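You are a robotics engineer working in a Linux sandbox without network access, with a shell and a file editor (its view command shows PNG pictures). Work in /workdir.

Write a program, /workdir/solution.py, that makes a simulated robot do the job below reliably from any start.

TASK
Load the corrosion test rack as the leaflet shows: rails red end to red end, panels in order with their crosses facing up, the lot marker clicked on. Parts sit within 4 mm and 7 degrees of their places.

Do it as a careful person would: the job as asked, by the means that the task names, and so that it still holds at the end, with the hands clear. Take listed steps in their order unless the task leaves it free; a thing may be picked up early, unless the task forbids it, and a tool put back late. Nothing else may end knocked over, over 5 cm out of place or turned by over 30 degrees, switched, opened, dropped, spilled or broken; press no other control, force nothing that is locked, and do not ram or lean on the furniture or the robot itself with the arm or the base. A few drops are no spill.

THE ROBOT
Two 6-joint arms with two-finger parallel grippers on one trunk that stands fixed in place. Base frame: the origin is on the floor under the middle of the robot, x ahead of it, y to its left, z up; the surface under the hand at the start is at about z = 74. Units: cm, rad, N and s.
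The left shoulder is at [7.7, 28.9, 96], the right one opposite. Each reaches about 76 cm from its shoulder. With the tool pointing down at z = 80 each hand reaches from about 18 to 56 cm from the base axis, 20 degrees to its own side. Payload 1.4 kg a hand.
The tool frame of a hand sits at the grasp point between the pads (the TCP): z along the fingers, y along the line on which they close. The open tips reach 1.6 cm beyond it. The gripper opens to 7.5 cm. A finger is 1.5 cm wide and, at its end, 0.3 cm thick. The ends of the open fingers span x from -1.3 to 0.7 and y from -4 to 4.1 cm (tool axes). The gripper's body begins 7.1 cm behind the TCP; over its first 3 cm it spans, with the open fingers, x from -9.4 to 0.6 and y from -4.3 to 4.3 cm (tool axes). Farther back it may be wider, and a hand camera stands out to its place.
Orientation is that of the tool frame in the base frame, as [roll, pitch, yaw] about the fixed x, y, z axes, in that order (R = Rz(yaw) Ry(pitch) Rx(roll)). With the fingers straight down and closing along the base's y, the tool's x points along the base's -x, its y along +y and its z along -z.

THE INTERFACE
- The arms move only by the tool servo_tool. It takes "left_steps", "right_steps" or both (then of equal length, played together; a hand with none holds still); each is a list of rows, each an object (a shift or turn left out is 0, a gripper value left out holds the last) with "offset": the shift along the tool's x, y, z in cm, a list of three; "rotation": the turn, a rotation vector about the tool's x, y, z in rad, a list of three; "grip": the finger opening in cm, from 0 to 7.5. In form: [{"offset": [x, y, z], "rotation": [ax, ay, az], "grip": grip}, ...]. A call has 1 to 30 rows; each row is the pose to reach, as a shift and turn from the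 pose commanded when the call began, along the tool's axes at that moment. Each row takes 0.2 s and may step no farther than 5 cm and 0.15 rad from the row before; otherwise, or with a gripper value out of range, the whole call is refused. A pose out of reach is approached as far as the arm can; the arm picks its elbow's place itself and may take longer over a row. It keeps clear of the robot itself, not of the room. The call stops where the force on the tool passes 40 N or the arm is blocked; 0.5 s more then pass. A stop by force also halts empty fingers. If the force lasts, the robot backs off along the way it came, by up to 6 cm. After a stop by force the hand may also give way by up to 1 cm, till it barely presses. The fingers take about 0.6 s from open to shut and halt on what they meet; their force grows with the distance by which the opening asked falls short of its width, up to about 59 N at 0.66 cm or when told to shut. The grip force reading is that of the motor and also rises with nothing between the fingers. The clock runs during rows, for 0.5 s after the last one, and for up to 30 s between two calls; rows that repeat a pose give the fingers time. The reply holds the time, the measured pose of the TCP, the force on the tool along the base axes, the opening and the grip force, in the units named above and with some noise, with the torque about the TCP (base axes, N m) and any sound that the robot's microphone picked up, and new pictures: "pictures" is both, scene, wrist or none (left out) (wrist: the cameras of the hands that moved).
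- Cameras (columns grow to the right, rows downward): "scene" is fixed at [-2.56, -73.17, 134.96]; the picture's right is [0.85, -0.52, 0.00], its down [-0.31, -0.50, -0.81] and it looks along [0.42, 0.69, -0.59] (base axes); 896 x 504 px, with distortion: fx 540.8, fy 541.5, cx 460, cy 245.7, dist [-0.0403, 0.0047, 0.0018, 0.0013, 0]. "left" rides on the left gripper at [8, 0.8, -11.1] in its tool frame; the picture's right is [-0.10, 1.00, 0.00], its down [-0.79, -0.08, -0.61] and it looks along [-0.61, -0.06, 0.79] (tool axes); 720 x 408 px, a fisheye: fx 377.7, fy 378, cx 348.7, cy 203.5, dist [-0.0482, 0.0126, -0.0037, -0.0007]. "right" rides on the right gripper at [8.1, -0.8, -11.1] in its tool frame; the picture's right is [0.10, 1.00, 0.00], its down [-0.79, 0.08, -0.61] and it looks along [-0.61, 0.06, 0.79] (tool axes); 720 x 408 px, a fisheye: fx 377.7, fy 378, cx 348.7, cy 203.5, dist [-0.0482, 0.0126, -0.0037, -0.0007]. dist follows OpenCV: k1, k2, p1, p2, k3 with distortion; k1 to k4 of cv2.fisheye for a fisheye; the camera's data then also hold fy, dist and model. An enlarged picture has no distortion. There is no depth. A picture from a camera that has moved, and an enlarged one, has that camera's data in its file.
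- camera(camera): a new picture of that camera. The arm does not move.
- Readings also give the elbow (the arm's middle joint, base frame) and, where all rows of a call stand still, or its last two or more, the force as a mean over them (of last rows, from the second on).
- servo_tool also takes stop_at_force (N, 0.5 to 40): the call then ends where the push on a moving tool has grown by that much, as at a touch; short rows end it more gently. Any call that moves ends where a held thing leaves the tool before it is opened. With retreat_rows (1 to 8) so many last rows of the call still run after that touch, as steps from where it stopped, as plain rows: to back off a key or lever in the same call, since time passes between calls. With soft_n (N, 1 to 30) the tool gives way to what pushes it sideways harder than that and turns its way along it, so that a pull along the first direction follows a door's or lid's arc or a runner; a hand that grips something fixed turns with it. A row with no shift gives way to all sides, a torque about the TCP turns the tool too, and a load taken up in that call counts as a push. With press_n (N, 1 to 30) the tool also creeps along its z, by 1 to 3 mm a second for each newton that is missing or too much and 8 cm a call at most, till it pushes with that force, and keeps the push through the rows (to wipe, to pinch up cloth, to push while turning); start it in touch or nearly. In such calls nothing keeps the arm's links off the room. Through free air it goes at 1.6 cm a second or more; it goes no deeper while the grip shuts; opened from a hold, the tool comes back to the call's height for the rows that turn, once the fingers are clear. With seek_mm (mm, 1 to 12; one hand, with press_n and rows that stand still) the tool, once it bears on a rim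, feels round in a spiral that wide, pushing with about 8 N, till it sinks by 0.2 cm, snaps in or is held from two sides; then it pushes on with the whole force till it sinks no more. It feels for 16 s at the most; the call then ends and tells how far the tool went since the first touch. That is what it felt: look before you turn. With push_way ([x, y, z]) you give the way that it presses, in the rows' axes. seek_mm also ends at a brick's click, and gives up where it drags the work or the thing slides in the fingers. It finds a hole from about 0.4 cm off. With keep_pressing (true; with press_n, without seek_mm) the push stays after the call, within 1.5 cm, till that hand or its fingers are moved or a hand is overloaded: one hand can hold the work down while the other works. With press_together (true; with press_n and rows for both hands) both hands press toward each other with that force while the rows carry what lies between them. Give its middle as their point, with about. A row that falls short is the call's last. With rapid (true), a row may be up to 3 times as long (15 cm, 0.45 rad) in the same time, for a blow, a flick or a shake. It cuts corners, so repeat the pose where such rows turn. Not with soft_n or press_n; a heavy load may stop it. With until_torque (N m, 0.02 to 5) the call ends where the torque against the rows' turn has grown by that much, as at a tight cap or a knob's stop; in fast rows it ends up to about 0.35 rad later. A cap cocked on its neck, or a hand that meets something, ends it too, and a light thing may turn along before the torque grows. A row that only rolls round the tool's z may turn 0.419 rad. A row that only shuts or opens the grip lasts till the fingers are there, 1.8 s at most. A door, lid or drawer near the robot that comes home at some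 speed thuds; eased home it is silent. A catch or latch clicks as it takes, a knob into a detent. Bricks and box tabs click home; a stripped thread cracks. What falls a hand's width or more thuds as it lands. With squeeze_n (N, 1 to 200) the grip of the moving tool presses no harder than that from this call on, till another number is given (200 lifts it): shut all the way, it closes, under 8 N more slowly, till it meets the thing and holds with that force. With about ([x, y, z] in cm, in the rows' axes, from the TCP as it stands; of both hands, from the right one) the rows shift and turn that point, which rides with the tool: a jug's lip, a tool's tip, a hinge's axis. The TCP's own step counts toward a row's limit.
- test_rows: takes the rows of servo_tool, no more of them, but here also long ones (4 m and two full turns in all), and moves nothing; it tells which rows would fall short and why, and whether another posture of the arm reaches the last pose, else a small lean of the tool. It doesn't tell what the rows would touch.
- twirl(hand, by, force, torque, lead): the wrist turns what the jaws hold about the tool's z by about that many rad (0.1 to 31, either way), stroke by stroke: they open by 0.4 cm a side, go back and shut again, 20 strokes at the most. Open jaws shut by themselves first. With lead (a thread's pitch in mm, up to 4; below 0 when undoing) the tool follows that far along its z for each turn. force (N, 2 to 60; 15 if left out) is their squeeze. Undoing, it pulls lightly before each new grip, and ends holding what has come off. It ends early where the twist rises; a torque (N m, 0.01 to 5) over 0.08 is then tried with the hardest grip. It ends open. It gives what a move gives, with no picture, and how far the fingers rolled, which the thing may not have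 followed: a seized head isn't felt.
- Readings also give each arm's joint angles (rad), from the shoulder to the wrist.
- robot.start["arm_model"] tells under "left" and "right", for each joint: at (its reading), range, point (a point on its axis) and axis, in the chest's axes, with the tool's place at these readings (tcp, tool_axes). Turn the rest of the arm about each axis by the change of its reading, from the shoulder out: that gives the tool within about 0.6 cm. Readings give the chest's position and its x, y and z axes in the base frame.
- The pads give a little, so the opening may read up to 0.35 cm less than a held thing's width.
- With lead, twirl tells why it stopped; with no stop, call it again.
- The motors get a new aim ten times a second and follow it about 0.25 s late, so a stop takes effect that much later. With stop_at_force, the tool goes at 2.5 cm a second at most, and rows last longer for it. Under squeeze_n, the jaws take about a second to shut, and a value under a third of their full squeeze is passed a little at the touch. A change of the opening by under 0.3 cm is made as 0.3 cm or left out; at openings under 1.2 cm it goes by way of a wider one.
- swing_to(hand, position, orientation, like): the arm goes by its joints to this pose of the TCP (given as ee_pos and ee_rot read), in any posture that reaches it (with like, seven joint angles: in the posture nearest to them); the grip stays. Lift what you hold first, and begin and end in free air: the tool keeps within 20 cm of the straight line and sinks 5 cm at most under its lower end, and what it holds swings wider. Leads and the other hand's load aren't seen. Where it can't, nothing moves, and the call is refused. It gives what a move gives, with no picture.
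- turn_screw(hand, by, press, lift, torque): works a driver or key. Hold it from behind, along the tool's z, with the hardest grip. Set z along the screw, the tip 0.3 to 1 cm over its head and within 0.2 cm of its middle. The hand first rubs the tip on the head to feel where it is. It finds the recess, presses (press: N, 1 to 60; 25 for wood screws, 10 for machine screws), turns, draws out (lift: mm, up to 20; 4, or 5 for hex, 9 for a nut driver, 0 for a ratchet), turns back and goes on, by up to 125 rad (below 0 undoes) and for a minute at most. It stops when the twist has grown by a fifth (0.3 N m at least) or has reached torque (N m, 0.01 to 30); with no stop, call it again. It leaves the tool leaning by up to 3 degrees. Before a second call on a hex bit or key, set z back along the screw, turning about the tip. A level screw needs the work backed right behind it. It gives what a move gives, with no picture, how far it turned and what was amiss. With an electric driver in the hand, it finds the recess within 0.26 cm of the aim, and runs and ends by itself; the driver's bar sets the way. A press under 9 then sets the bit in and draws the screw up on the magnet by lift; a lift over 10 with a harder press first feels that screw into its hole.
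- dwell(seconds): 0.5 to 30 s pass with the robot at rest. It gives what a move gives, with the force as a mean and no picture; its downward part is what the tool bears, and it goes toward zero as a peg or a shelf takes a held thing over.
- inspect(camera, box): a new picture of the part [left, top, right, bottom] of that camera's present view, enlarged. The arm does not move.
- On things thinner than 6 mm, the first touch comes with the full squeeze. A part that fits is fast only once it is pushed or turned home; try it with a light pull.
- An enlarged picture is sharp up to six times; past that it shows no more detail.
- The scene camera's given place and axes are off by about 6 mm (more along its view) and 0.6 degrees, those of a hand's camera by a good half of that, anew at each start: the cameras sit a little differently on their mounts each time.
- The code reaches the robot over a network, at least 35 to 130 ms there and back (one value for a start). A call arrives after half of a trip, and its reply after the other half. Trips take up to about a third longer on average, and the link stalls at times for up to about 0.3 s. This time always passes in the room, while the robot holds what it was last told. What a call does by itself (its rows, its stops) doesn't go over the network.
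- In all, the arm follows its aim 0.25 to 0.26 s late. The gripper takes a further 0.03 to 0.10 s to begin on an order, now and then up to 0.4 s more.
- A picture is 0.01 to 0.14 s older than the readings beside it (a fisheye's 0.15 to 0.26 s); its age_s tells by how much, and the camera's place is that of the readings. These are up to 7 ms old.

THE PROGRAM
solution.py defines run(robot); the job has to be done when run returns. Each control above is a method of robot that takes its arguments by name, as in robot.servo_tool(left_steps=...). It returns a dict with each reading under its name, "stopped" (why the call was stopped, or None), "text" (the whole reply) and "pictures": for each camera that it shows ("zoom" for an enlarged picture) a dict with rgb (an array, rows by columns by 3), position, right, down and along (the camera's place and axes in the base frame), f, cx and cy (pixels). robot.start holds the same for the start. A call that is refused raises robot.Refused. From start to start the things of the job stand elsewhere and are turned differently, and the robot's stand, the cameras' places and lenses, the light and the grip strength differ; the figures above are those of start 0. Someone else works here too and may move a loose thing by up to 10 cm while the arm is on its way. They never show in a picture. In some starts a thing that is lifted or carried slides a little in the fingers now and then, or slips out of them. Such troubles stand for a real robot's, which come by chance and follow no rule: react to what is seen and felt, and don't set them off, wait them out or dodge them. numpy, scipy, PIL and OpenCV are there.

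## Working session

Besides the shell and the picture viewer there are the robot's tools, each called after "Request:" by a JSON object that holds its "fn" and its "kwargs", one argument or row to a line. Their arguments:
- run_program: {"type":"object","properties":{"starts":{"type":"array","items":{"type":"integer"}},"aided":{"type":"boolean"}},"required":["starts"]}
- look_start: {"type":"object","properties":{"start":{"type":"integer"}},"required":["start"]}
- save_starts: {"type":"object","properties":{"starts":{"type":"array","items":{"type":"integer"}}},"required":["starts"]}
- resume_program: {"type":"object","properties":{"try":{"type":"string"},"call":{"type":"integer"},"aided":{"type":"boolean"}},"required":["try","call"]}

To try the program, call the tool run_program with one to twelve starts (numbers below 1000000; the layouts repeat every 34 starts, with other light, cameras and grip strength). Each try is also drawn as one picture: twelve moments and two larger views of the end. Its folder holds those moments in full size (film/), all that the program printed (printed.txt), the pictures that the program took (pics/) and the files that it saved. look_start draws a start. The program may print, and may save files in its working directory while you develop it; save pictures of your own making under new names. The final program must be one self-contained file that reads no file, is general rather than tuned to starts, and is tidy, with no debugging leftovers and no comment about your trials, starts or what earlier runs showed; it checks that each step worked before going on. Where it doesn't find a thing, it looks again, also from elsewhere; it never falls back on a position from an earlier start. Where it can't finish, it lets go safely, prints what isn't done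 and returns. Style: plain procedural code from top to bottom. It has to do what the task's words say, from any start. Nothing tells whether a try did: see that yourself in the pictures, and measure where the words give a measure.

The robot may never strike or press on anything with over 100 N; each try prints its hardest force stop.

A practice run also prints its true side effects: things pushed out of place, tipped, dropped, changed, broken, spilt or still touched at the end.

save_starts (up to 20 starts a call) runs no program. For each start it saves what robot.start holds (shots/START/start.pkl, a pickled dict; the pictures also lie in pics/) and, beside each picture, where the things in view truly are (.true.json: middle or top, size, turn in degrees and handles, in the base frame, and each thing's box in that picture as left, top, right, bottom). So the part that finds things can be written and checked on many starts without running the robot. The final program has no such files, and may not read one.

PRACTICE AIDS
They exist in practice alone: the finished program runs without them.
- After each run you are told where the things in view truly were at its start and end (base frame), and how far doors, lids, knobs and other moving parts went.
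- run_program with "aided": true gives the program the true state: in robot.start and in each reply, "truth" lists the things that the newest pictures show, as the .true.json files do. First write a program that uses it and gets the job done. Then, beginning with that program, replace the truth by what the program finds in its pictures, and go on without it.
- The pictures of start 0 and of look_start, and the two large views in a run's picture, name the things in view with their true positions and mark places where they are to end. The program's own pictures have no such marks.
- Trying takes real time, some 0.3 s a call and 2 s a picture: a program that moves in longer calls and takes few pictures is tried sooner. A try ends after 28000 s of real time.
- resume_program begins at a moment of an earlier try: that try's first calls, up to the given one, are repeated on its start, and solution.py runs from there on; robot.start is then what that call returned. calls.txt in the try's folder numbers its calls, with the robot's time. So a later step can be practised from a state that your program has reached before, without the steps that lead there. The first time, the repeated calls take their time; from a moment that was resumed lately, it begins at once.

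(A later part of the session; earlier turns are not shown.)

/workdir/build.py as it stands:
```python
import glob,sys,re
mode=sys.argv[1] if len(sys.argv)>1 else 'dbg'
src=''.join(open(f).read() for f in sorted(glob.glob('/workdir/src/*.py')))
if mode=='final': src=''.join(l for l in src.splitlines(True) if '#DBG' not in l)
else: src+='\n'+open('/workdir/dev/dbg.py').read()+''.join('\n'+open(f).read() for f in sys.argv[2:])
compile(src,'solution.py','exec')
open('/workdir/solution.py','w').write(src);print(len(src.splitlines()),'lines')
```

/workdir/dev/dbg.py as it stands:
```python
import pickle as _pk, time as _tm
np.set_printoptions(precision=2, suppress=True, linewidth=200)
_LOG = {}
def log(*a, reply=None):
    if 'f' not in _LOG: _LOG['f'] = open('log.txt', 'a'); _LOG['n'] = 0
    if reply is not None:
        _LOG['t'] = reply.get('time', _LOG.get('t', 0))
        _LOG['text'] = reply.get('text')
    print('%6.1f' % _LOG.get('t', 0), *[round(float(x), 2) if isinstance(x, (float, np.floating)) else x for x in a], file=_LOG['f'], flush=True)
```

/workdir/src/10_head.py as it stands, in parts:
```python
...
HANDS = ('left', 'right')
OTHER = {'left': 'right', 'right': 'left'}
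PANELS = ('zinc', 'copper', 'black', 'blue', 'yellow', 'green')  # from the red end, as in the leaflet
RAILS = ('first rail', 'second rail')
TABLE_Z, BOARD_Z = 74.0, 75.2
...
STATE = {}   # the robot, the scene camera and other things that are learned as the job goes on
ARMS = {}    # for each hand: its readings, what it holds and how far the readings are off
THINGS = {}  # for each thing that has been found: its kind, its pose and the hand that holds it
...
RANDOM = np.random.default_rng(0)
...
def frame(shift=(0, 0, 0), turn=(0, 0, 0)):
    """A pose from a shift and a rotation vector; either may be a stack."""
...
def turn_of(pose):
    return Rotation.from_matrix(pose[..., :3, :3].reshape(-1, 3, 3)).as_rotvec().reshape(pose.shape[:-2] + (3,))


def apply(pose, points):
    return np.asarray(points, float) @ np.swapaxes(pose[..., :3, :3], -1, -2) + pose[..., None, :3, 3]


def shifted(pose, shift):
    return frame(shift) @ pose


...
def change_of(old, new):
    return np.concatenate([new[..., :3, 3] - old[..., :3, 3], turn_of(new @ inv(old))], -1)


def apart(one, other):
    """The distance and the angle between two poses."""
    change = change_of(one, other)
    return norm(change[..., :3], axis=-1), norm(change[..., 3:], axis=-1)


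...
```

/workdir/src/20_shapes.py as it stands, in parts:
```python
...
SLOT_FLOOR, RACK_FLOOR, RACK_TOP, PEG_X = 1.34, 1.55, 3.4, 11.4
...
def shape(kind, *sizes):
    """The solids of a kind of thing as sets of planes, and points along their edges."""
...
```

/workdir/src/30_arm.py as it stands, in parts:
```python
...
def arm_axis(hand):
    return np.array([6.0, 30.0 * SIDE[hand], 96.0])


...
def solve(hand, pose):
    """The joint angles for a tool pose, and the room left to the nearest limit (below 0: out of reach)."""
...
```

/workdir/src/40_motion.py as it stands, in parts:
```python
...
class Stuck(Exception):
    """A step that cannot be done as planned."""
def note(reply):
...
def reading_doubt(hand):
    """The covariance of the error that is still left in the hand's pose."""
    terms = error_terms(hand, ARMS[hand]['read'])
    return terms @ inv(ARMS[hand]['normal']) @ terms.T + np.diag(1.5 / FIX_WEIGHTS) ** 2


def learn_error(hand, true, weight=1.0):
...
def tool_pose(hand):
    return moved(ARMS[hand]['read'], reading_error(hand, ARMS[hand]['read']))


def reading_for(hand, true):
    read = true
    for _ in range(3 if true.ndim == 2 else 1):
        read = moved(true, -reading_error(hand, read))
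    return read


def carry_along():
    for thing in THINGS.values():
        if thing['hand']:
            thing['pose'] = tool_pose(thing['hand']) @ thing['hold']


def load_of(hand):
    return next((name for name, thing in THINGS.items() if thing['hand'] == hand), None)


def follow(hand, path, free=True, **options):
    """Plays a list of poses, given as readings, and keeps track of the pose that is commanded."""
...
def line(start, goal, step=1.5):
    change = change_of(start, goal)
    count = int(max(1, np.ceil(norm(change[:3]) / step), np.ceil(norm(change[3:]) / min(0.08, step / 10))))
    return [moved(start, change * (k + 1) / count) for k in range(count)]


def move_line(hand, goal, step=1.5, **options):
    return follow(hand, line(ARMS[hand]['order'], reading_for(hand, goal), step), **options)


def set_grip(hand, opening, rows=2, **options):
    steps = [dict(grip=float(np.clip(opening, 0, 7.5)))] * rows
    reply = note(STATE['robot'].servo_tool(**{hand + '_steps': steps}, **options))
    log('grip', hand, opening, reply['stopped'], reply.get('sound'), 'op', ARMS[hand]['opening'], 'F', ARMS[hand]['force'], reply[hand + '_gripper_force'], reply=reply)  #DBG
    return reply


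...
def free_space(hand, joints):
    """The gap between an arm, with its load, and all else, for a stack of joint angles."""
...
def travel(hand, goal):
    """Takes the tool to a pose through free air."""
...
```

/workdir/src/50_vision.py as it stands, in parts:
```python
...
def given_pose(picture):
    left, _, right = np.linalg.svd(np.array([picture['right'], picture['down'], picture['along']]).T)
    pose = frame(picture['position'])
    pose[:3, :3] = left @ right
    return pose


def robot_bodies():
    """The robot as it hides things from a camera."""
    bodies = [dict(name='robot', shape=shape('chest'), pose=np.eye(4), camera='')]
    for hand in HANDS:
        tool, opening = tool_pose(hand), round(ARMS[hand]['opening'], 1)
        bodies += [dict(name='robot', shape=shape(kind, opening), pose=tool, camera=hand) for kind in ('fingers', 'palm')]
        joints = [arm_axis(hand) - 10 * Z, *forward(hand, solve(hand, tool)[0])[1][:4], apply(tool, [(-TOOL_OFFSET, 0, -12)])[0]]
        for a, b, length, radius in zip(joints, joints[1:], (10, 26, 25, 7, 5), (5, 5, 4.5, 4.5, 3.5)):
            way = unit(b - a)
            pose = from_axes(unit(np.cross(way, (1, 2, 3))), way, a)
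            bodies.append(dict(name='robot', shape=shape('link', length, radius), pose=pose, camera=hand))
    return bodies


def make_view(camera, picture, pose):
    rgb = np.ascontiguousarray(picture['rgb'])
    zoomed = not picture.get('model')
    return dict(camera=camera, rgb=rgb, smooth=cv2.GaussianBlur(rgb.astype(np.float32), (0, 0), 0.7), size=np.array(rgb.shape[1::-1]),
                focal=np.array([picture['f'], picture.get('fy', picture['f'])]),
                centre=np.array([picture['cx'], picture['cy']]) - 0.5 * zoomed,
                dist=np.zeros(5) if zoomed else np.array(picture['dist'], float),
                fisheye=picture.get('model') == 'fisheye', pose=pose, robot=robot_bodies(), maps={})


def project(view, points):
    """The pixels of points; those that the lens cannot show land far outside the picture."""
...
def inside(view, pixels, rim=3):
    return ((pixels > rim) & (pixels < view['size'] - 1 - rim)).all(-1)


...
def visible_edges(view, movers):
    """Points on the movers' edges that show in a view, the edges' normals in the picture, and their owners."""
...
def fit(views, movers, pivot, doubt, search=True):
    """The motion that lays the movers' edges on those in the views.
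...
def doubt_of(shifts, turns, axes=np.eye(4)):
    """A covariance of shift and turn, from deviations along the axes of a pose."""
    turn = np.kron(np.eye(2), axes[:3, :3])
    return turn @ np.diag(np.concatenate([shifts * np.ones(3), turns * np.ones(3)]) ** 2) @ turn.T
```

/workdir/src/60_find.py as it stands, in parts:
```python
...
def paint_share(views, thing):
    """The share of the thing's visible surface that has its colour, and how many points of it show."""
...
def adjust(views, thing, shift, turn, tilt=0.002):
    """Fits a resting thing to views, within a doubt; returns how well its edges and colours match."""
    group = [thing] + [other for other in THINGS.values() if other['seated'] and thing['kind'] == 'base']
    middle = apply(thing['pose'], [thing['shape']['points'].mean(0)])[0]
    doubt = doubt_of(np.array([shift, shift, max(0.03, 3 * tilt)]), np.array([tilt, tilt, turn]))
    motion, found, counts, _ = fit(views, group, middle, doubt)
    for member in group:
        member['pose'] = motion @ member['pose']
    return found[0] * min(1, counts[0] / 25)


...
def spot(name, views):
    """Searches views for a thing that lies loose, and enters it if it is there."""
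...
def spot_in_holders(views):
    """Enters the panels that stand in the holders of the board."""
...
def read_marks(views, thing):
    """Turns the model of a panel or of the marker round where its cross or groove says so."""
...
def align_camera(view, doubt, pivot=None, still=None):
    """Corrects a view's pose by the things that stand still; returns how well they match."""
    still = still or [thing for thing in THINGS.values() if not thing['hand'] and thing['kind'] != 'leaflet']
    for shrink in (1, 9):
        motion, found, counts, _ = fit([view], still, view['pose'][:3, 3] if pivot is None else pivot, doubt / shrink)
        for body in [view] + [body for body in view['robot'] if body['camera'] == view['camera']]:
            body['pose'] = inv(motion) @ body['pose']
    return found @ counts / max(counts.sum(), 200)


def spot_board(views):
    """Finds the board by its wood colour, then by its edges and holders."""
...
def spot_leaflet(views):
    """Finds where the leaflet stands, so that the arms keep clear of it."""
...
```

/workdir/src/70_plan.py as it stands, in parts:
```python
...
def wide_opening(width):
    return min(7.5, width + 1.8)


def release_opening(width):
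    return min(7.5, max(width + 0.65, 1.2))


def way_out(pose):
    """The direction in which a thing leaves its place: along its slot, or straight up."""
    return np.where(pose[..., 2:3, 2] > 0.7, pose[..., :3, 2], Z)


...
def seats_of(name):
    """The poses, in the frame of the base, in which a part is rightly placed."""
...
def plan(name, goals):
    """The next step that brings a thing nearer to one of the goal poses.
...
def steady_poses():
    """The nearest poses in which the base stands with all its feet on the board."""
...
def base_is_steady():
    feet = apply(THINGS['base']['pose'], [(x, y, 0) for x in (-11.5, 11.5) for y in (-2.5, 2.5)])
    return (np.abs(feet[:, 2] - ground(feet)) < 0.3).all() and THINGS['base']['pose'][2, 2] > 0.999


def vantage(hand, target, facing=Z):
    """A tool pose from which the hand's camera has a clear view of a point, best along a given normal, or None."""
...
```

```bash
cd /workdir && python3 - <<'E'
import re
def sub(f,a,b,n=1):
    s=open(f).read();assert s.count(a)>=1,(f,a);open(f,'w').write(s.replace(a,b))
sub('src/40_motion.py',"""            thing['pose'] = tool_pose(thing['hand']) @ thing['hold']
""","""            thing['pose'] = tool_pose(thing['hand']) @ thing['hold']
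        elif thing['seated'] and 'base' in THINGS:
            thing['pose'] = THINGS['base']['pose'] @ thing['seat']
""")
sub('src/50_vision.py',"""        tool, opening = tool_pose(hand), round(ARMS[hand]['opening'], 1)
        bodies += [dict(name='robot', shape=shape(kind, opening), pose=tool, camera=hand) for kind in ('fingers', 'palm')]
""","""        tool, opening = tool_pose(hand), ARMS[hand]['opening']
        bodies.append(dict(name=hand + ' fingers', shape=shape('fingers', round(opening, 2)), pose=tool, camera=hand))
        bodies.append(dict(name='robot', shape=shape('palm', round(opening, 1)), pose=tool, camera=hand))
""")
sub('src/50_vision.py',"pose=pose, robot=robot_bodies(), maps={})","pose=pose, given=given_pose(picture), robot=robot_bodies(), maps={})")
sub('src/60_find.py',"""    group = [thing] + [other for other in THINGS.values() if other['seated'] and thing['kind'] == 'base']
""","""    group = [thing] + [dict(part, pose=thing['pose'] @ part['seat']) for part in THINGS.values() if part['seated'] and thing['kind'] == 'base']
""")
sub('src/60_find.py',"""    for member in group:
        member['pose'] = motion @ member['pose']
""","""    thing['pose'] = motion @ thing['pose']
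""")
sub('src/60_find.py',"""        for body in [view] + [body for body in view['robot'] if body['camera'] == view['camera']]:
""","""        for body in [view] + [body for body in view['robot'] if body['camera'] == view['camera']]:
""")
E
cat > src/75_look.py <<'E'


# ---------------------------------------------------------------- looking

def new_view(camera, picture=None):
    """A view, with the pose that its camera is expected to have."""
    picture = picture or STATE['robot'].camera(camera=camera)['pictures'][camera]
    if camera == 'scene':
        return make_view(camera, picture, STATE['scene']['pose'] if 'scene' in STATE else given_pose(picture))
    arm = ARMS[camera]
    arm['read'] = given_pose(picture) @ inv(arm['given mount'])
    carry_along()
    return make_view(camera, picture, tool_pose(camera) @ arm['mount'])


def calibrate(hand):
    """Finds how the camera truly sits on a hand, from where it shows the fingers."""
    doubt = doubt_of(0.25, 0.003)
    for opening in (7.5, 0, 3):
        set_grip(hand, opening, 3)
        view = new_view(hand)
        fingers = [body for body in view['robot'] if body['name'] == hand + ' fingers']
        motion, found, _, left = fit([view], fingers, view['pose'][:3, 3], doubt)
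        if found[0] > 0.4:
            ARMS[hand]['mount'], doubt = inv(motion @ tool_pose(hand)) @ view['pose'], 2 * left
        log('mount', hand, opening, found, change_of(ARMS[hand]['given mount'], ARMS[hand]['mount']) * [1, 1, 1, 100, 100, 100])  #DBG


def locate(view):
    """Corrects a view by the things that stand still; a hand's view so tells where that hand truly is."""
    camera = view['camera']
    if camera == 'scene':
        doubt, pivot = doubt_of(0.05, 0.001) if 'scene' in STATE else doubt_of(0.8, 0.012), None
    else:
        doubt, pivot = reading_doubt(camera), tool_pose(camera)[:3, 3]
    for still, widening in ((None, 1), ([THINGS['board']], 2), (None, 9)):
        trial = dict(view, robot=[dict(body) for body in view['robot']])
        match = align_camera(trial, widening * doubt, pivot, still)
        log(' locate', camera, match, change_of(tool_pose(camera), trial['pose'] @ inv(ARMS[camera]['mount'])) * [1, 1, 1, 57, 57, 57] if camera in ARMS else '')  #DBG
        if match > 0.5:
            view.update(trial)
            if camera == 'scene':
                STATE['scene'] = view
            else:
                learn_error(camera, view['pose'] @ inv(ARMS[camera]['mount']))
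            return True
    return False


def look(camera):
    view = new_view(camera)
    view['located'] = locate(view)
    snap('look', view)  #DBG
    return view


def close_up(view, point, radius):
    """An enlarged view of a point, from a camera that has not moved since the given view; none if it is out of sight."""
    pixel = project(view, point[None])[0]
    if not inside(view, pixel, 10):
        return []
    half = np.clip(radius * view['focal'][0] / norm(point - view['pose'][:3, 3]), 55, 190)
    pixel = np.clip(pixel, half + 1, view['size'] - half - 1)
    picture = STATE['robot'].inspect(camera=view['camera'], box=[int(v) for v in (*pixel - half, *pixel + half)])['pictures']['zoom']
    zoom = make_view(view['camera'], picture, view['pose'] @ inv(view['given']) @ given_pose(picture))
    trial = dict(zoom, camera=None)
    match = align_camera(trial, doubt_of(0.12, 0.001), point)
    log(' zoom', view['camera'], match, (trial['pose'] @ inv(zoom['pose']) @ frame(point))[:3, 3] - point)  #DBG
    if match > 0.5:
        zoom['pose'] = trial['pose']
    snap('zoom', zoom)  #DBG
    return [zoom]


def middle_of(thing):
    return apply(thing['pose'], [thing['shape']['points'].mean(0)])[0]


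def matches(views, thing, edges):
    colours, count = paint_share(views, thing)
    log('  match', thing['name'], 'edges', edges, 'colours', colours, count)  #DBG
    return edges > 0.48 and (colours > 0.5 or count < 12)


def examine(name, views):
    """Refines the pose of a thing at rest; tells whether it is still about there."""
    thing = THINGS[name]
    reach = {'marker': 1.5, 'panel': 4}.get(thing['kind'], 10)
    for shift, tilt in ((0.15, 0.003), (0.5, 0.04)):
        trial = dict(thing)
        if matches(views, trial, adjust(views, trial, shift, shift / reach, tilt)):
            log('  examine', name, change_of(thing['pose'], trial['pose']) * [1, 1, 1, 57, 57, 57])  #DBG
            thing['pose'] = trial['pose']
            carry_along()
            return True
    return False


def check_hold(name, views):
    """Refines how a part sits in the fingers; tells whether it is still there."""
    thing = THINGS[name]
    tool = tool_pose(thing['hand'])
    for slide, swing in ((0.08, 0.02), (0.5, 0.2)):
        doubt = doubt_of(np.array([slide, 0.03, slide]), np.array([0.008, swing, 0.008]), tool)
        motion, found, counts, _ = fit(views, [thing], apply(tool, [(0, 0, 1)])[0], doubt)
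        trial = dict(thing, pose=motion @ thing['pose'])
        if matches(views, trial, found[0] * min(1, counts[0] / 15)):
            log('  hold', name, counts, change_of(thing['hold'], inv(tool) @ trial['pose']) * [1, 1, 1, 57, 57, 57])  #DBG
            thing['hold'] = inv(tool) @ trial['pose']
            carry_along()
            return True
    return False


def park(hand):
    place, turn = {'left': ((20, 55, 98), 1.0), 'right': ((14, -11, 99), 1.2)}[hand]
    goal = frame(place, turn * Z) @ frame(turn=np.pi * Y)
    if apart(tool_pose(hand), goal)[0] > 4:
        travel(hand, goal)


def look_at(point, facing=Z):
    """A view of a point from a free hand, if one can get there."""
    for hand in sorted(HANDS, key=lambda hand: norm(arm_axis(hand) - point)):
        goal = None if load_of(hand) else vantage(hand, point, facing)
        if goal is not None:
            park(OTHER[hand])
            travel(hand, goal)
            return [look(hand)]
    return []


def spot_missing(views):
    views = [view for view in views if view.get('located', True)]
    spot_in_holders(views)
    for name in ('base',) + RAILS + ('marker',) + PANELS:
        if name not in THINGS and views:
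            spot(name, views)
    carry_along()
    return [name for name in ('base', 'marker') + RAILS + PANELS if name not in THINGS]


def search(near=None):
    """Looks for the things that are missing, from ever more places."""
    board = THINGS['board']['pose']
    places = list(apply(board, [(0, -22, 0), (0, 22, 0), (0, 0, 0), (-14, -35, 0), (-14, 35, 0), (14, -25, 0), (14, 25, 0), (-16, 0, 0)]))
    if near is not None:
        places = [near] + sorted(places, key=lambda place: norm(place - near))
    for hand in HANDS:
        park(hand)
    scene = look('scene')
    missing = spot_missing([scene])
    for place in places:
        if not missing:
            return
        log('search', missing, place)  #DBG
        missing = spot_missing(look_at(place) + [scene])
    if missing:
        raise Stuck('cannot find: ' + ', '.join(missing))


def make_sure_of(name):
    """Looks more closely until it is plain which way round a panel or the marker lies."""
    thing = THINGS[name]
    if not thing['sure'] and thing['kind'] in ('panel', 'marker'):
        views = close_up(STATE['scene'], middle_of(thing), 5)
        if views and not thing['hand']:
            examine(name, views)
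        read_marks(views, thing)
        for _ in range(3):
            if not thing['sure']:
                views = look_at(middle_of(thing), thing['pose'][:3, 0])
                if views and examine(name, views):
                    read_marks(close_up(views[0], middle_of(thing), 4), thing)


def survey(robot):
    """Gets to know the arms and finds the board, the leaflet and the parts."""
    STATE.update(robot=robot, setbacks=0)
    for hand in HANDS:
        ARMS[hand] = dict(normal=np.eye(22), sum=np.zeros(22), model=np.zeros(22), fix=np.eye(4), rest=np.zeros(6))
    note(robot.start)
    for hand, arm in ARMS.items():
        arm['order'] = arm['read']
        arm['mount'] = arm['given mount'] = inv(arm['read']) @ given_pose(robot.start['pictures'][hand])
        calibrate(hand)
        set_grip(hand, 7.5, 3)
    views = [new_view(camera, robot.start['pictures'][camera]) for camera in ('scene',) + HANDS]
    if not spot_board(views):
        raise Stuck('cannot find the board')
    views = [view for view in views if locate(view)]
    spot_leaflet(views)
    if spot_missing(views):
        search()
    for name in PANELS + ('marker',):
        read_marks(views, THINGS[name])
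    for hand in HANDS:
        park(hand)
    for name in PANELS + ('marker',):
        make_sure_of(name)
E
cat > src/80_job.py <<'E'


# ---------------------------------------------------------------- handling the parts

ENTRY = {'rail': RACK_TOP - RACK_FLOOR, 'panel': 1.72, 'marker': 1.0}  # how deep a part goes in


def raised(pose, height):
    return shifted(pose, height * way_out(pose))


def carry_to(name, pose, step=1.5, **options):
    return move_line(THINGS[name]['hand'], pose @ inv(THINGS[name]['hold']), step, **options)


def close_on(hand, name, grasp, width):
    """Shuts the fingers on a thing, which lines up with their pads."""
    thing = THINGS[name]
    slip = inv(tool_pose(hand)) @ thing['pose'] @ grasp
    set_grip(hand, 0, 6)
    if not width - 0.45 < ARMS[hand]['opening'] < width + 0.2:
        raise Stuck('the fingers missed the ' + name)
    thing.update(hand=hand, width=width, seated=False, hold=frame(slip[:3, 3] * (1, 0, 1), turn_of(slip) * Y) @ inv(grasp))
    log('closed', name, slip[:3, 3], turn_of(slip) * 57)  #DBG
    carry_along()


def let_go(hand, way):
    name = load_of(hand)
    set_grip(hand, release_opening(THINGS[name]['width']), 4)
    THINGS[name]['hand'] = None
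    for height in (2.5, HOVER - 2.5):
        move_line(hand, shifted(tool_pose(hand), height * way), 0.8)


def lose(name):
    """Forgets a thing that is not where it should be, and has the search begin there."""
    STATE['lost at'] = middle_of(THINGS.pop(name)) * (1, 1, 0) + BOARD_Z * Z
    raise Stuck('the %s is not where it was' % name)


def pick(name, hand, grasp, lean, width):
    thing = THINGS[name]
    planned = thing['pose']

    def tool_at(height):
        return shifted(thing['pose'] @ lean @ grasp, height * way_out(planned))

    set_grip(hand, wide_opening(width))
    travel(hand, tool_at(HOVER))
    for height in (2.5, 0, None):
        view = look(hand)
        if not examine(name, [view]):
            if height == 2.5:
                lose(name)
        if height == 2.5:
            read_marks([view], thing)
        distance, angle = apart(planned, thing['pose'])
        if distance > 1 or angle > 0.25:
            raise Stuck('the %s lies otherwise than thought' % name)
        if height is not None and move_line(hand, tool_at(height), 0.7, stop_at_force=12)['stopped']:
            raise Stuck('the hand met something above the ' + name)
    if apart(tool_pose(hand), tool_at(0))[0] > 0.12:
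        move_line(hand, tool_at(0))
    close_on(hand, name, lean @ grasp if thing['kind'] == 'marker' else grasp, width)
    move_line(hand, shifted(tool_pose(hand), HOVER * way_out(planned)), 0.6)
    if not check_hold(name, [look(hand)]):
        lose(name)


def rail_way(seat, hold, hand):
    """A rail has little play along its length: one end goes in first and slides up to the wall, then the other follows."""
    ways = []
    for end in (1, -1):
        corner = frame((10 * end, 0, 0.6))
        tilted = [frame((x * end, 0, z)) @ corner @ frame(turn=tilt * end * Y) @ inv(corner) for x, z, tilt in
                  ((-0.3, 2.3, 0.06), (-0.3, 1.25, 0.06), (0.14, 1.25, 0.06), (0.12, 1.25, 0), (0.03, 1.0, 0), (0, -0.05, 0))]
        ways.append(np.array(tilted))
    return max(ways, key=lambda way: solve(hand, seat @ way @ inv(hold))[1].min())


def insert(name, hand, goal):
    thing = THINGS[name]
    kind, seat = thing['kind'], inv(THINGS['base']['pose']) @ goal
    if kind == 'rail':
        way = rail_way(goal, thing['hold'], hand)
    else:
        way = frame(np.outer([ENTRY[kind] + 0.4, -0.05], Z))

    def target(offset):
        return THINGS['base']['pose'] @ seat @ offset

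    travel(hand, raised(goal, HOVER) @ inv(thing['hold']))
    for stage in range(6):
        views = [look(hand)]
        if not check_hold(name, views):
            lose(name)
        if not examine('base', views):
            lose('base')
        miss = inv(target(way[0])) @ thing['pose']
        corners = thing['shape']['points'][thing['shape']['points'][:, 2] < thing['shape']['points'][:, 2].min() + 0.01]
        error = norm((apply(miss, corners) - corners)[:, :2], axis=1).max()
        log('stage', stage, miss[:3, 3], turn_of(miss) * 57, 'error', error)  #DBG
        if stage >= 2 and error < 0.06 + 0.02 * (stage - 2):
            break
        if stage != 1:
            carry_to(name, raised(target(way[0]), 0.9), 0.7)
        if stage != 0:
            carry_to(name, target(way[0]), 0.3)
    tools = [reading_for(hand, target(offset) @ inv(thing['hold'])) for offset in way[1:]]
    path = [pose for a, b in zip([ARMS[hand]['order'], *tools], tools) for pose in line(a, b, 0.2)]
    follow(hand, path, free=False, stop_at_force=12)
    if kind == 'marker':
        for depth in (0.5, 1.0, 1.5):
            reply = carry_to(name, target(frame(-depth * Z)), 0.15, free=False, stop_at_force=30)
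            log('PRESS', reply['text'])  #DBG
            if 'click' in reply['text']:
                break
        carry_to(name, target(np.eye(4)), 0.3, free=False)
    views = [look(hand)]
    check_hold(name, views)
    examine('base', views)
    miss = inv(target(np.eye(4))) @ thing['pose']
    log('inserted', miss[:3, 3], turn_of(miss) * 57)  #DBG
    if miss[2, 3] > 0.35:
        carry_to(name, raised(thing['pose'], 3), 0.5)
        raise Stuck('the %s did not go in' % name)
    thing.update(seated=True, seat=seat)
    let_go(hand, way_out(goal))
    check_seat(name, [look(hand)])


def check_seat(name, views):
    thing = THINGS[name]
    examine('base', views)
    motion, found, counts, _ = fit(views, [thing], middle_of(thing), doubt_of(0.12, 0.03 if thing['kind'] != 'rail' else 0.01))
    miss = inv(thing['pose']) @ motion @ thing['pose']
    log('seat check', name, found, counts, miss[:3, 3], turn_of(miss) * 57)  #DBG


def set_down(name, hand, goal):
    thing = THINGS[name]
    travel(hand, raised(goal, HOVER if name != 'base' else 2) @ inv(thing['hold']))
    for height in (1.0, -0.05):
        if not check_hold(name, [look(hand)]):
            lose(name)
        carry_to(name, raised(goal, height), 0.4, free=height > 0, stop_at_force=10)
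    let_go(hand, Z)
    thing['pose'] = goal
    if not examine(name, [look(hand)]):
        lose(name)


def hand_over(name, giver, meeting, grasp, width):
    thing, taker = THINGS[name], OTHER[giver]
    travel(giver, meeting @ inv(thing['hold']))
    if not check_hold(name, [look(giver)]):
        lose(name)
    set_grip(taker, wide_opening(width))
    travel(taker, thing['pose'] @ grasp @ frame(-HOVER * Z))
    for back in (2.5, 0, 0):
        view = new_view(taker)
        held = [thing] + [body for body in view['robot'] if body['name'] == giver + ' fingers']
        match = align_camera(view, 2 * reading_doubt(taker), tool_pose(taker)[:3, 3], held)
        log(' meet', match, change_of(tool_pose(taker), view['pose'] @ inv(ARMS[taker]['mount'])) * [1, 1, 1, 57, 57, 57])  #DBG
        snap('meet', view)  #DBG
        if match > 0.3:
            learn_error(taker, view['pose'] @ inv(ARMS[taker]['mount']), 0)
        if move_line(taker, thing['pose'] @ grasp @ frame(-back * Z), 0.7, stop_at_force=12)['stopped']:
            raise Stuck('the hands met too early')
    old_width = thing['width']
    close_on(taker, name, grasp, width)
    set_grip(giver, wide_opening(old_width), 4)
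    move_line(giver, tool_pose(giver) @ frame(-HOVER * Z), 0.8)
    park(giver)
    if not check_hold(name, [look(taker)]):
        lose(name)


def back_off():
    """After a setback: hands that hold nothing open, and those that are low rise clear."""
    for hand, arm in ARMS.items():
        if not load_of(hand) and arm['opening'] < 1.1:
            set_grip(hand, 1.5)
        if free_space(hand, solve(hand, tool_pose(hand))[0][None])[0] < 1.5:
            move_line(hand, shifted(tool_pose(hand), 4 * Z), 0.7, stop_at_force=20)


def take_step(name):
    """Does the next step towards having a part in its seat, or the base steady."""
    if len(THINGS.keys() - {'leaflet'}) < 11:
        search(STATE.get('lost at'))
    if not THINGS[name]['hand'] and not base_is_steady():
        name = 'base'
    make_sure_of(name)
    step = plan(name, steady_poses() if name == 'base' else THINGS['base']['pose'] @ seats_of(name))
    log('STEP', name, step['do'], step['hand'], step['cost'], step.get('width'), step['grasp'][:3, 2:].T if 'grasp' in step else '')  #DBG
    park(OTHER[step['hand']])
    if step['do'] == 'pick':
        pick(name, step['hand'], step['grasp'], step['lean'], step['width'])
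    elif step['do'] == 'hand over':
        hand_over(name, step['hand'], step['goal'], step['grasp'], step['width'])
    elif step['do'] == 'rest' or name == 'base':
        set_down(name, step['hand'], step['goal'])
    else:
        insert(name, step['hand'], step['goal'])


def run(robot):
    survey(robot)
    report()  #DBG
    for name in RAILS + PANELS + ('marker',):
        STATE['setbacks'] = 0
        while not (name in THINGS and THINGS[name]['seated']):
            try:
                take_step(name)
            except Stuck as reason:
                log('SETBACK', reason)  #DBG
                print('setback', name, reason)  #DBG
                STATE['setbacks'] += 1
                back_off()
                if STATE['setbacks'] > 3:
                    print('Not done:', name, reason)
                    return
    for hand in HANDS:
        park(hand)
    report()  #DBG
E
cat >> dev/dbg.py <<'E'
def snap(tag, view):
    _LOG['n'] = _LOG.get('n', 0) + 1
    im = view['rgb'][:, :, ::-1].copy()
    st = RANDOM.bit_generator.state
    for movers, col in (([t for t in THINGS.values() if not t['hand']], (0, 255, 0)), ([t for t in THINGS.values() if t['hand']], (255, 0, 255))):
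        if movers:
            for u in project(view, visible_edges(view, movers)[0]): cv2.circle(im, (int(u[0] * 16 + .5), int(u[1] * 16 + .5)), 8, col, -1, cv2.LINE_AA, 4)
    cv2.imwrite('s%03d.jpg' % _LOG['n'], im)
    strip = lambda d: {k: v for k, v in d.items() if k not in ('shape', 'smooth', 'maps', 'colours', 'robot', 'rgb')}
    _pk.dump(dict(arms=ARMS, things={n: strip(t) for n, t in THINGS.items()}, view=strip(view), png=cv2.imencode('.png', view['rgb'])[1]), open('s%03d.pkl' % _LOG['n'], 'wb'))
    log(' snap', _LOG['n'], tag, view['camera'], 'cpu', _tm.process_time())
def report():
    for n, t in THINGS.items(): log('THING', n, middle_of(t), turn_of(t['pose']) * 57.3, t['sure'], t['votes'])
E
python3 build.py dbg
```

```text
1782 lines
```

Request:
{"fn": "run_program", "kwargs": {
  "starts": [2]
}}

```text
start 2: the program ran to its end; ended at 331 s after 230 calls; force stops 0; side effects: corrosion blue is still touched; picture: runs/010_start2/film.png
truly, at the start (base frame, cm): panel rack base middle [42.2, -19.2, 77.4], turned -89.0 degrees; slotted rail middle [32.7, -19.3, 76.7], turned -89.0 degrees; slotted rail middle [51.7, -19.2, 76.7], turned 91.0 degrees; zinc plated test panel middle [43.5, -46.2, 78.9], turned -179.0 degrees; copper plated test panel middle [50.0, -0.2, 78.9], turned 1.0 degrees; black oxide test panel middle [50.4, -38.2, 78.9], turned -179.0 degrees; blue painted test panel middle [43.0, 7.8, 78.9], turned -179.0 degrees; yellow painted test panel middle [36.4, -38.3, 78.9], turned 1.0 degrees; green painted test panel middle [36.0, -0.3, 78.9], turned -179.0 degrees; lot marker middle [28.5, -39.3, 76.1], turned 97.0 degrees; corrosion test kit board middle [40.2, -19.3, 75.3], turned -89.0 degrees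; yellow banana plug middle [50.2, 32.0, 74.6], turned -90.0 degrees; yellow banana plug middle [50.2, 28.0, 74.6], turned -90.0 degrees; red banana plug middle [50.2, 23.5, 74.6], turned -90.0 degrees; red banana plug middle [50.2, 19.5, 74.6], turned -90.0 degrees; leaflet middle [71.0, -10.9, 87.3], turned -85.0 degrees
truly, at the end (base frame, cm): panel rack base middle [42.3, -19.3, 77.4], turned -89.0 degrees; slotted rail middle [43.8, -19.3, 78.2], turned -89.0 degrees; slotted rail middle [40.8, -19.3, 78.2], turned -89.0 degrees; zinc plated test panel middle [42.1, -11.1, 81.5], turned -89.0 degrees; copper plated test panel middle [42.4, -14.0, 81.5], turned -89.0 degrees; black oxide test panel middle [42.2, -16.9, 81.5], turned -89.0 degrees; blue painted test panel middle [42.2, -16.7, 89.3], turned -91.0 degrees; yellow painted test panel middle [36.4, -38.3, 78.9], turned 1.0 degrees; green painted test panel middle [36.0, -0.3, 78.9], turned -179.0 degrees; lot marker middle [28.3, -39.5, 76.1], turned -136.0 degrees; corrosion test kit board middle [40.2, -19.3, 75.3], turned -89.0 degrees; leaflet middle [71.0, -10.9, 87.3], turned -85.0 degrees; red banana plug middle [50.2, 19.5, 74.6], turned -90.0 degrees; red banana plug middle [50.2, 23.5, 74.6], turned -90.0 degrees
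setback second rail the second rail did not go in
setback blue the blue did not go in
setback blue the left hand stopped on its way: None
setback blue the left hand stopped on its way: None
setback blue the left hand stopped on its way: None
Not done: blue the left hand stopped on its way: None
```

```bash
cd /workdir; wc -l src/*; grep -v "guess\|holder\|marks" runs/010_start2/log.txt | cut -c1-170 | head -220
```

```text
   82 src/10_head.py
  119 src/20_shapes.py
  146 src/30_arm.py
  187 src/40_motion.py
  222 src/50_vision.py
  307 src/60_find.py
  269 src/70_plan.py
  200 src/75_look.py
  227 src/80_job.py
 1759 total
   1.2 grip left 7.5 None None op 7.5 F [-0.5  0.3 -0.3] 0.2
   1.2 mount left 7.5 [0.78] [-0.16  0.26  0.24 -0.08  0.   -0.04]
   3.1 grip left 0 None None op 0.0 F [-0.6  0.3 -0.1] 38.6
   3.1 mount left 0 [0.31] [-0.16  0.26  0.24 -0.08  0.   -0.04]
   4.6 grip left 3 None None op 2.99 F [-0.6  0.4  0.7] 0.0
   4.6 mount left 3 [0.77] [-0.15  0.25  0.24 -0.16 -0.01 -0.09]
   6.4 grip left 7.5 None None op 7.5 F [-0.9  0.4 -0.5] 0.1
   7.6 grip right 7.5 None None op 7.5 F [ 0.2 -0.2  0. ] 0.1
   7.6 mount right 7.5 [0.8] [ 0.08 -0.01  0.07  0.02 -0.   -0.04]
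   9.4 grip right 0 None None op 0.0 F [-0.5 -0.7 -0.3] 38.6
   9.4 mount right 0 [0.35] [ 0.08 -0.01  0.07  0.02 -0.   -0.04]
  11.0 grip right 3 None None op 2.99 F [-0.8  0.  -0.4] 0.0
  11.0 mount right 3 [0.76] [ 0.08 -0.01  0.07  0.04 -0.03 -0.03]
  12.8 grip right 7.5 None None op 7.5 F [-0.4  0.5  0. ] 0.1
  12.8 board [0.67, 0.5] [ 39.86 -18.71  75.19] [0.   0.   0.01]
  12.8  locate scene 0.68 
  12.8  locate left 0.65 [-1.12  0.68 -0.53 -0.35  0.9   0.94]
  12.8  locate right 0.65 [-0.38  0.42  0.01 -0.69  0.42 -0.03]
  12.8 leaflet 0.64 [21.89  7.19 -1.15] [-0.    0.    0.08]
  28.9   servo left 10 None  F [1.6 1.4 1.2] op 7.5 lag [-0.09  0.12 -0.03]
  31.9   servo right 11 None  F [0.  2.  0.5] op 7.5 lag [-0.    0.01  0.05]
  31.9  zoom scene 0.68 [ 0.16 -0.02 -0.07]
  31.9  snap 1 zoom scene cpu 14.94
  31.9   match black edges 0.91 colours 0.96 148
  31.9   examine black [ 0.04 -0.05  0.    0.    0.01  0.43]
  31.9  zoom scene 0.6 [ 0.15  0.01 -0.03]
  31.9  snap 2 zoom scene cpu 15.27
  31.9   match marker edges 0.0 colours 0.0 0
  31.9   match marker edges 0.0 colours 0.0 0
  36.3   servo right 14 None  F [-0.9  0.5  0.8] op 7.5 lag [-0.01 -0.05  0.03]
  36.3  locate right 0.78 [ 0.12  0.12  0.03  0.42 -0.28 -0.12]
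  36.3  snap 3 look right cpu 15.61
  36.3   match marker edges 0.74 colours 1.0 96
  36.3   examine marker [-0.02  0.01  0.    0.   -0.   -0.9 ]
  36.3  zoom right 0.27 [-0.07 -0.03 -0.1 ]
  36.3  snap 4 zoom right cpu 15.95
  36.3 THING board [ 42.1  -18.69  75.6 ] [0.   0.   0.67] False 0.0
  36.3 THING leaflet [ 69.07 -10.62  87.28] [-0.19  0.15  4.66] False 0.0
  36.3 THING zinc [ 43.18 -45.67  78.95] [  -0.     -0.   -179.35] True [ 2.  0. -1.  0.]
  36.3 THING copper [49.64  0.4  78.95] [0.   0.   0.67] True [ 0. -2.  0. -2.]
  36.3 THING black [ 50.12 -37.64  78.95] [  -0.02    0.01 -178.91] True [ 2.  0. -1.  0.]
  36.3 THING blue [42.55  8.32 78.95] [  -0.     -0.   -179.35] True [ 4.    0.   -1.88  0.  ]
  36.3 THING yellow [ 36.08 -37.76  78.95] [0.   0.   0.67] True [ 0. -1.  0. -1.]
  36.3 THING green [35.64  0.24 78.95] [  -0.     -0.   -179.35] True [ 4.    0.   -1.57  0.  ]
  36.3 THING base [ 41.86 -19.43  77.34] [  0.07   0.07 -89.33] False 0.0
  36.3 THING first rail [ 32.32 -18.86  77.01] [ -0.02   0.02 -89.21] False 0.0
  36.3 THING second rail [ 51.42 -18.56  77.01] [ 0.    0.   90.39] False 0.0
  36.3 THING marker [ 28.15 -38.82  76.1 ] [-100.24   42.47  100.24] True [ 2. -1.]
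  36.3 STEP first rail pick right 0.85 0.8 [[ 0.    0.   -1.  ]
 [ 6.01  0.    2.66]]
  38.5 grip right 2.6 None None op 2.62 F [0.5 0.5 1.2] 0.1
  42.7   servo right 17 None  F [0.4 0.9 0.4] op 2.62 lag [-0.02 -0.11 -0.03]
  42.7  locate right 0.78 [-0.04  0.08  0.11 -0.95  0.07  0.1 ]
  42.7  snap 5 look right cpu 16.46
  42.7   match first rail edges 0.82 colours 1.0 64
  42.7   examine first rail [ 0.02  0.03  0.    0.01  0.   -0.11]
  45.2   servo right 5 None  F [-0.1  0.2  1.5] op 2.62 lag [-0.02 -0.05  0.04]
  45.2  locate right 0.79 [ 0.04 -0.01  0.05 -0.09  0.04 -0.05]
  45.2  snap 6 look right cpu 16.8
  45.2   match first rail edges 0.73 colours 0.98 56
  45.2   examine first rail [ 0.01  0.02  0.01  0.    0.   -0.05]
  47.5   servo right 4 None  F [-1.4  0.9  1.7] op 2.62 lag [ 0.   -0.1   0.14]
  47.5  locate right 0.77 [-0.03  0.04 -0.04 -0.02  0.04  0.06]
  47.5  snap 7 look right cpu 17.09
  47.5   match first rail edges 0.62 colours 0.83 48
  47.5   examine first rail [ 0.02  0.02  0.   -0.    0.   -0.18]
  48.8   servo right 1 None  F [-2.1 -0.3 -0.2] op 2.62 lag [ 0.   -0.07  0.02]
  50.8 grip right 0 None None op 0.73 F [ 0.4 -0.2  0.2] 50.3
  50.8 closed first rail [-0.07  0.    0.02] [ 0.06 -0.04  0.02]
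  53.6   servo right 10 None  F [ 0.7  0.1 -1.4] op 0.73 lag [-0.02  0.07 -0.01]
  53.6  locate right 0.81 [ 0.03 -0.09  0.03  0.07  0.04 -0.24]
  53.6  snap 8 look right cpu 17.37
  53.6   match first rail edges 0.71 colours 0.82 40
  53.6   hold first rail [98] [-0.06  0.01 -0.07 -0.09 -0.03 -0.15]
  53.6 STEP first rail place right 0.36 None 
  55.8   servo right 5 None  F [ 1.1  0.6 -0.3] op 0.73 lag [-0.09  0.08 -0.02]
  55.8  locate right 0.78 [-0.04 -0.02 -0.02  0.06 -0.05 -0.01]
  55.8  snap 9 look right cpu 17.75
  55.8   match first rail edges 0.74 colours 0.82 40
  55.8   hold first rail [106] [-0.    0.   -0.02 -0.05  0.09 -0.04]
  55.8   match base edges 0.71 colours 0.97 35
  55.8   examine base [ 0.02 -0.01 -0.   -0.01 -0.01 -0.07]
  55.8 stage 0 [ 0.22 -0.02  2.59] [ 0.11 -3.36  0.11] error 0.24
  57.6   servo right 3 None  F [-0.2  0.5  0.8] op 0.73 lag [-0.    0.09  0.05]
  57.6  locate right 0.79 [-0.    0.03 -0.02 -0.    0.03  0.11]
  57.6  snap 10 look right cpu 18.04
  57.6   match first rail edges 0.72 colours 0.82 40
  57.6   hold first rail [106] [ 0.01  0.   -0.02 -0.05 -0.04 -0.03]
  57.6   match base edges 0.69 colours 1.0 30
  57.6   examine base [ 0.01  0.   -0.   -0.   -0.01 -0.03]
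  57.6 stage 1 [0.05 0.13 0.93] [-0.04 -0.4  -0.12] error 0.16
  59.7   servo right 4 None  F [-1.8 -0.1 -0.7] op 0.73 lag [-0.01 -0.02  0.08]
  59.7  locate right 0.8 [ 0.01  0.02 -0.   -0.02  0.05  0.03]
  59.7  snap 11 look right cpu 18.36
  59.7   match first rail edges 0.71 colours 0.82 40
  59.7   hold first rail [106] [ 0.01 -0.   -0.01 -0.06  0.03  0.02]
  59.7   match base edges 0.71 colours 1.0 32
  59.7   examine base [ 0.01 -0.   -0.   -0.   -0.01 -0.02]
  59.7 stage 2 [0.19 0.12 0.06] [-0.25 -0.49 -0.05] error 0.24
  61.3   servo right 2 None  F [ 2.4  1.4 -1.7] op 0.73 lag [ 0.1  -0.03 -0.1 ]
  62.7   servo right 3 None  F [0.6 1.8 1.2] op 0.73 lag [ 0.04 -0.02  0.03]
  62.7  locate right 0.79 [-0.01 -0.01  0.01 -0.05  0.01  0.02]
  62.7  snap 12 look right cpu 18.68
  62.7   match first rail edges 0.73 colours 0.82 40
  62.7   hold first rail [107] [ 0.01  0.   -0.   -0.05  0.14  0.02]
  62.7   match base edges 0.69 colours 0.97 32
  62.7   examine base [ 0.   -0.   -0.   -0.01 -0.01  0.01]
  62.7 stage 3 [0.18 0.15 0.04] [-0.08 -0.18 -0.05] error 0.25
  64.2   servo right 2 None  F [ 0.2  0.1 -2.6] op 0.73 lag [-0.03 -0.09 -0.22]
  65.6   servo right 3 None  F [ 0.5  0.4 -0.5] op 0.73 lag [-0.02 -0.07  0.07]
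  65.6  locate right 0.8 [ 0.01 -0.04 -0.01  0.01  0.02 -0.06]
  65.6  snap 13 look right cpu 19.0
  65.6   match first rail edges 0.73 colours 0.82 40
  65.6   hold first rail [109] [ 0.01  0.   -0.   -0.04  0.08 -0.02]
  65.6   match base edges 0.7 colours 0.97 33
  65.6   examine base [ 0.01 -0.   -0.   -0.   -0.01 -0.02]
  65.6 stage 4 [0.27 0.1  0.05] [-0.2  -0.26 -0.09] error 0.29
  67.2   servo right 2 None  F [ 0.7  0.4 -2.4] op 0.73 lag [-0.05 -0.03 -0.16]
  68.6   servo right 3 None  F [-0.5  0.1  0.6] op 0.73 lag [ 0.   -0.04  0.11]
  68.6  locate right 0.81 [ 0.01 -0.07  0.01  0.02 -0.02 -0.1 ]
  68.6  snap 14 look right cpu 19.33
  68.6   match first rail edges 0.73 colours 0.82 40
  68.6   hold first rail [110] [ 0.01  0.   -0.   -0.05  0.07  0.  ]
  68.6   match base edges 0.71 colours 0.97 32
  68.6   examine base [-0.    0.   -0.   -0.01 -0.01  0.03]
  68.6 stage 5 [0.27 0.15 0.11] [-0.19 -0.3  -0.13] error 0.32
  70.2   servo right 2 None  F [ 2.4 -0.1 -1.1] op 0.73 lag [-0.04 -0.05 -0.11]
  71.6   servo right 3 None  F [-5.9 -0.3 -0.5] op 0.73 lag [ 0.04 -0.08  0.04]
  76.4   servo right 20 None  F [ 0.3 -0.7  4.4] op 0.73 lag [-0.1   0.1   0.17]
  76.4  locate right 0.8 [ 0.01  0.    0.02  0.06 -0.09 -0.07]
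  76.4  snap 15 look right cpu 19.69
  76.4   match first rail edges 0.76 colours 0.67 27
  76.4   hold first rail [92] [ 0.01  0.01 -0.    0.03  0.04 -0.  ]
  76.4   match base edges 0.71 colours 0.97 32
  76.4   examine base [ 0.01 -0.01  0.   -0.01 -0.01 -0.05]
  76.4 inserted [ 0.03 -0.02  0.17] [0.15 0.34 0.4 ]
  78.9 grip right 1.45 None None op 1.43 F [-1.5 -0.3  0.7] 0.1
  80.5   servo right 4 None  F [ 0.  -0.4 -1.4] op 1.43 lag [-0.    0.03 -0.15]
  82.1   servo right 4 None  F [-0.6  0.1 -2.4] op 1.43 lag [-0.07  0.03 -0.1 ]
  82.1  locate right 0.76 [-0.07 -0.   -0.03 -0.01 -0.17 -0.1 ]
  82.1  snap 16 look right cpu 20.04
  82.1   match base edges 0.71 colours 0.98 48
  82.1   examine base [-0.01 -0.    0.   -0.02  0.01  0.17]
  82.1 seat check first rail [0.83] [216] [-0.    0.01  0.02] [-0.01 -0.07  0.03]
  82.1 STEP second rail pick right 1.05 0.8 [[ 0.    0.   -1.  ]
 [ 6.01  0.    2.66]]
  83.8 grip right 2.6 None None op 2.64 F [-1.7  0.4 -0.8] 0.1
  88.6   servo right 20 None  F [2.3 0.1 0.4] op 2.64 lag [-0.11  0.03  0.04]
  91.0   servo right 8 None  F [-4.9 -2.3  0.1] op 2.64 lag [0.04 0.08 0.08]
  91.0  locate right 0.73 [ 0.06 -0.43  0.03  0.08  0.59 -0.12]
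  91.0  snap 17 look right cpu 20.54
  91.0   match second rail edges 0.85 colours 1.0 57
  91.0   examine second rail [-0.02 -0.07  0.01 -0.01 -0.01  0.12]
  93.4   servo right 5 None  F [ 0.1 -0.4  1.3] op 2.64 lag [-0.15  0.1   0.21]
  93.4  locate right 0.75 [-0.02 -0.02 -0.03 -0.06 -0.04  0.05]
  93.4  snap 18 look right cpu 20.81
  93.4   match second rail edges 0.72 colours 0.95 59
  93.4   examine second rail [-0.01 -0.01  0.01 -0.   -0.01  0.12]
  95.6   servo right 4 None  F [-1.2 -0.3  0.9] op 2.64 lag [-0.11  0.13  0.11]
  95.6  locate right 0.74 [-0.04  0.01 -0.02 -0.05  0.03  0.08]
  95.6  snap 19 look right cpu 21.14
  95.6   match second rail edges 0.71 colours 0.88 49
  95.6   examine second rail [-0.01  0.    0.01 -0.   -0.01 -0.04]
  97.0   servo right 1 None  F [-4.6 -0.4  0.5] op 2.64 lag [-0.    0.08  0.11]
  99.0 grip right 0 None None op 0.73 F [4.  1.5 0.4] 49.6
  99.0 closed second rail [-0.08  0.    0.11] [ 0.19 -0.22  0.2 ]
 101.8   servo right 10 None  F [-1.  -0.5 -1.4] op 0.73 lag [-0.06  0.1  -0.16]
 101.8  locate right 0.77 [-0.   -0.02 -0.05 -0.01 -0.   -0.1 ]
 101.8  snap 20 look right cpu 21.43
 101.8   match second rail edges 0.58 colours 0.85 41
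 101.8   hold second rail [98] [-0.04  0.   -0.02  0.06  0.14 -0.03]
 101.8 STEP second rail place right 0.34 None 
 107.2   servo right 20 None  F [-4.2 -0.9 -1. ] op 0.73 lag [-0.14 -0.04  0.01]
 110.2   servo right 11 None  F [ 1.6 -1.1 -1. ] op 0.73 lag [ 0.01 -0.07 -0.03]
 110.2  locate right 0.82 [-0.02 -0.02 -0.06 -0.06 -0.07 -0.12]
 110.2  snap 21 look right cpu 21.91
 110.2   match second rail edges 0.51 colours 0.8 40
 110.2   hold second rail [98] [-0.07  0.   -0.07  0.03  0.11  0.  ]
 110.2   match base edges 0.7 colours 1.0 28
 110.2   examine base [-0.01 -0.   -0.   -0.    0.    0.09]
 110.2 stage 0 [-0.01  0.1   2.58] [-0.08  3.37 -0.34] error 0.16
 111.8   servo right 2 None  F [-2.1 -1.4  0.6] op 0.73 lag [-0.08  0.04  0.03]
 111.8  locate right 0.82 [ 0.02 -0.01  0.03  0.05  0.01  0.06]
 111.8  snap 22 look right cpu 22.2
 111.8   match second rail edges 0.56 colours 0.75 40
 111.8   hold second rail [97] [-0.03 -0.01 -0.07  0.   -0.07  0.05]
 111.8   match base edges 0.69 colours 1.0 25
 111.8   examine base [ 0.   -0.   -0.   -0.02  0.01 -0.  ]
 111.8 stage 1 [0.06 0.01 1.05] [-0.15  0.52  0.12] error 0.07
 113.7   servo right 4 None  F [-0.1 -1.   1. ] op 0.73 lag [-0.02  0.12  0.06]
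 113.7  locate right 0.81 [ 0.02  0.03 -0.01 -0.02  0.02  0.02]
 113.7  snap 23 look right cpu 22.48
 113.7   match second rail edges 0.61 colours 0.78 40
 113.7   hold second rail [95] [ 0.01  0.   -0.02  0.    0.02 -0.01]
 113.7   match base edges 0.66 colours 1.0 21
 113.7   examine base [-0.   -0.01  0.   -0.01  0.02  0.01]
 113.7 stage 2 [0.03 0.08 0.1 ] [-0.01  0.25  0.14] error 0.11
 115.3   servo right 2 None  F [-0.1  1.1 -1.9] op 0.73 lag [-0.05  0.04 -0.08]
 116.7   servo right 3 None  F [ 0.  -0.8  1.5] op 0.73 lag [0.04 0.09 0.1 ]
 116.7  locate right 0.81 [-0.01  0.07  0.01  0.01 -0.01  0.11]
 116.7  snap 24 look right cpu 22.82
 116.7   match second rail edges 0.63 colours 0.8 40
 116.7   hold second rail [96] [ 0.01 -0.   -0.02 -0.01  0.03 -0.01]
 116.7   match base edges 0.68 colours 1.0 21
 116.7   examine base [-0.   -0.    0.   -0.01  0.02  0.  ]
 116.7 stage 3 [0.01 0.1  0.14] [0.03 0.24 0.18] error 0.13
 118.3   servo right 2 None  F [-0.6  0.4 -1.7] op 0.73 lag [ 0.01  0.02 -0.07]
 119.7   servo right 3 None  F [-0.8  0.4  1.2] op 0.73 lag [0.02 0.07 0.03]
 119.7  locate right 0.8 [-0.01  0.05 -0.01 -0.01  0.03  0.05]
 119.7  snap 25 look right cpu 23.17
 119.7   match second rail edges 0.65 colours 0.78 40
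 119.7   hold second rail [96] [ 0.01 -0.   -0.01 -0.02  0.06  0.02]
 119.7   match base edges 0.67 colours 1.0 21
 119.7   examine base [ 0.   -0.    0.   -0.01  0.02 -0.01]
 119.7 stage 4 [0.04 0.1  0.08] [0.03 0.21 0.18] error 0.14
 121.3   servo right 2 None  F [ 0.2  0.8 -2.7] op 0.73 lag [-0.06  0.03 -0.13]
 122.7   servo right 3 None  F [0.  0.7 0.9] op 0.73 lag [-0.05  0.08  0.1 ]
 122.7  locate right 0.81 [-0.01  0.01  0.01  0.02  0.03  0.03]
 122.7  snap 26 look right cpu 23.51
 122.7   match second rail edges 0.66 colours 0.78 40
```

View /workdir/runs/010_start2/film.png

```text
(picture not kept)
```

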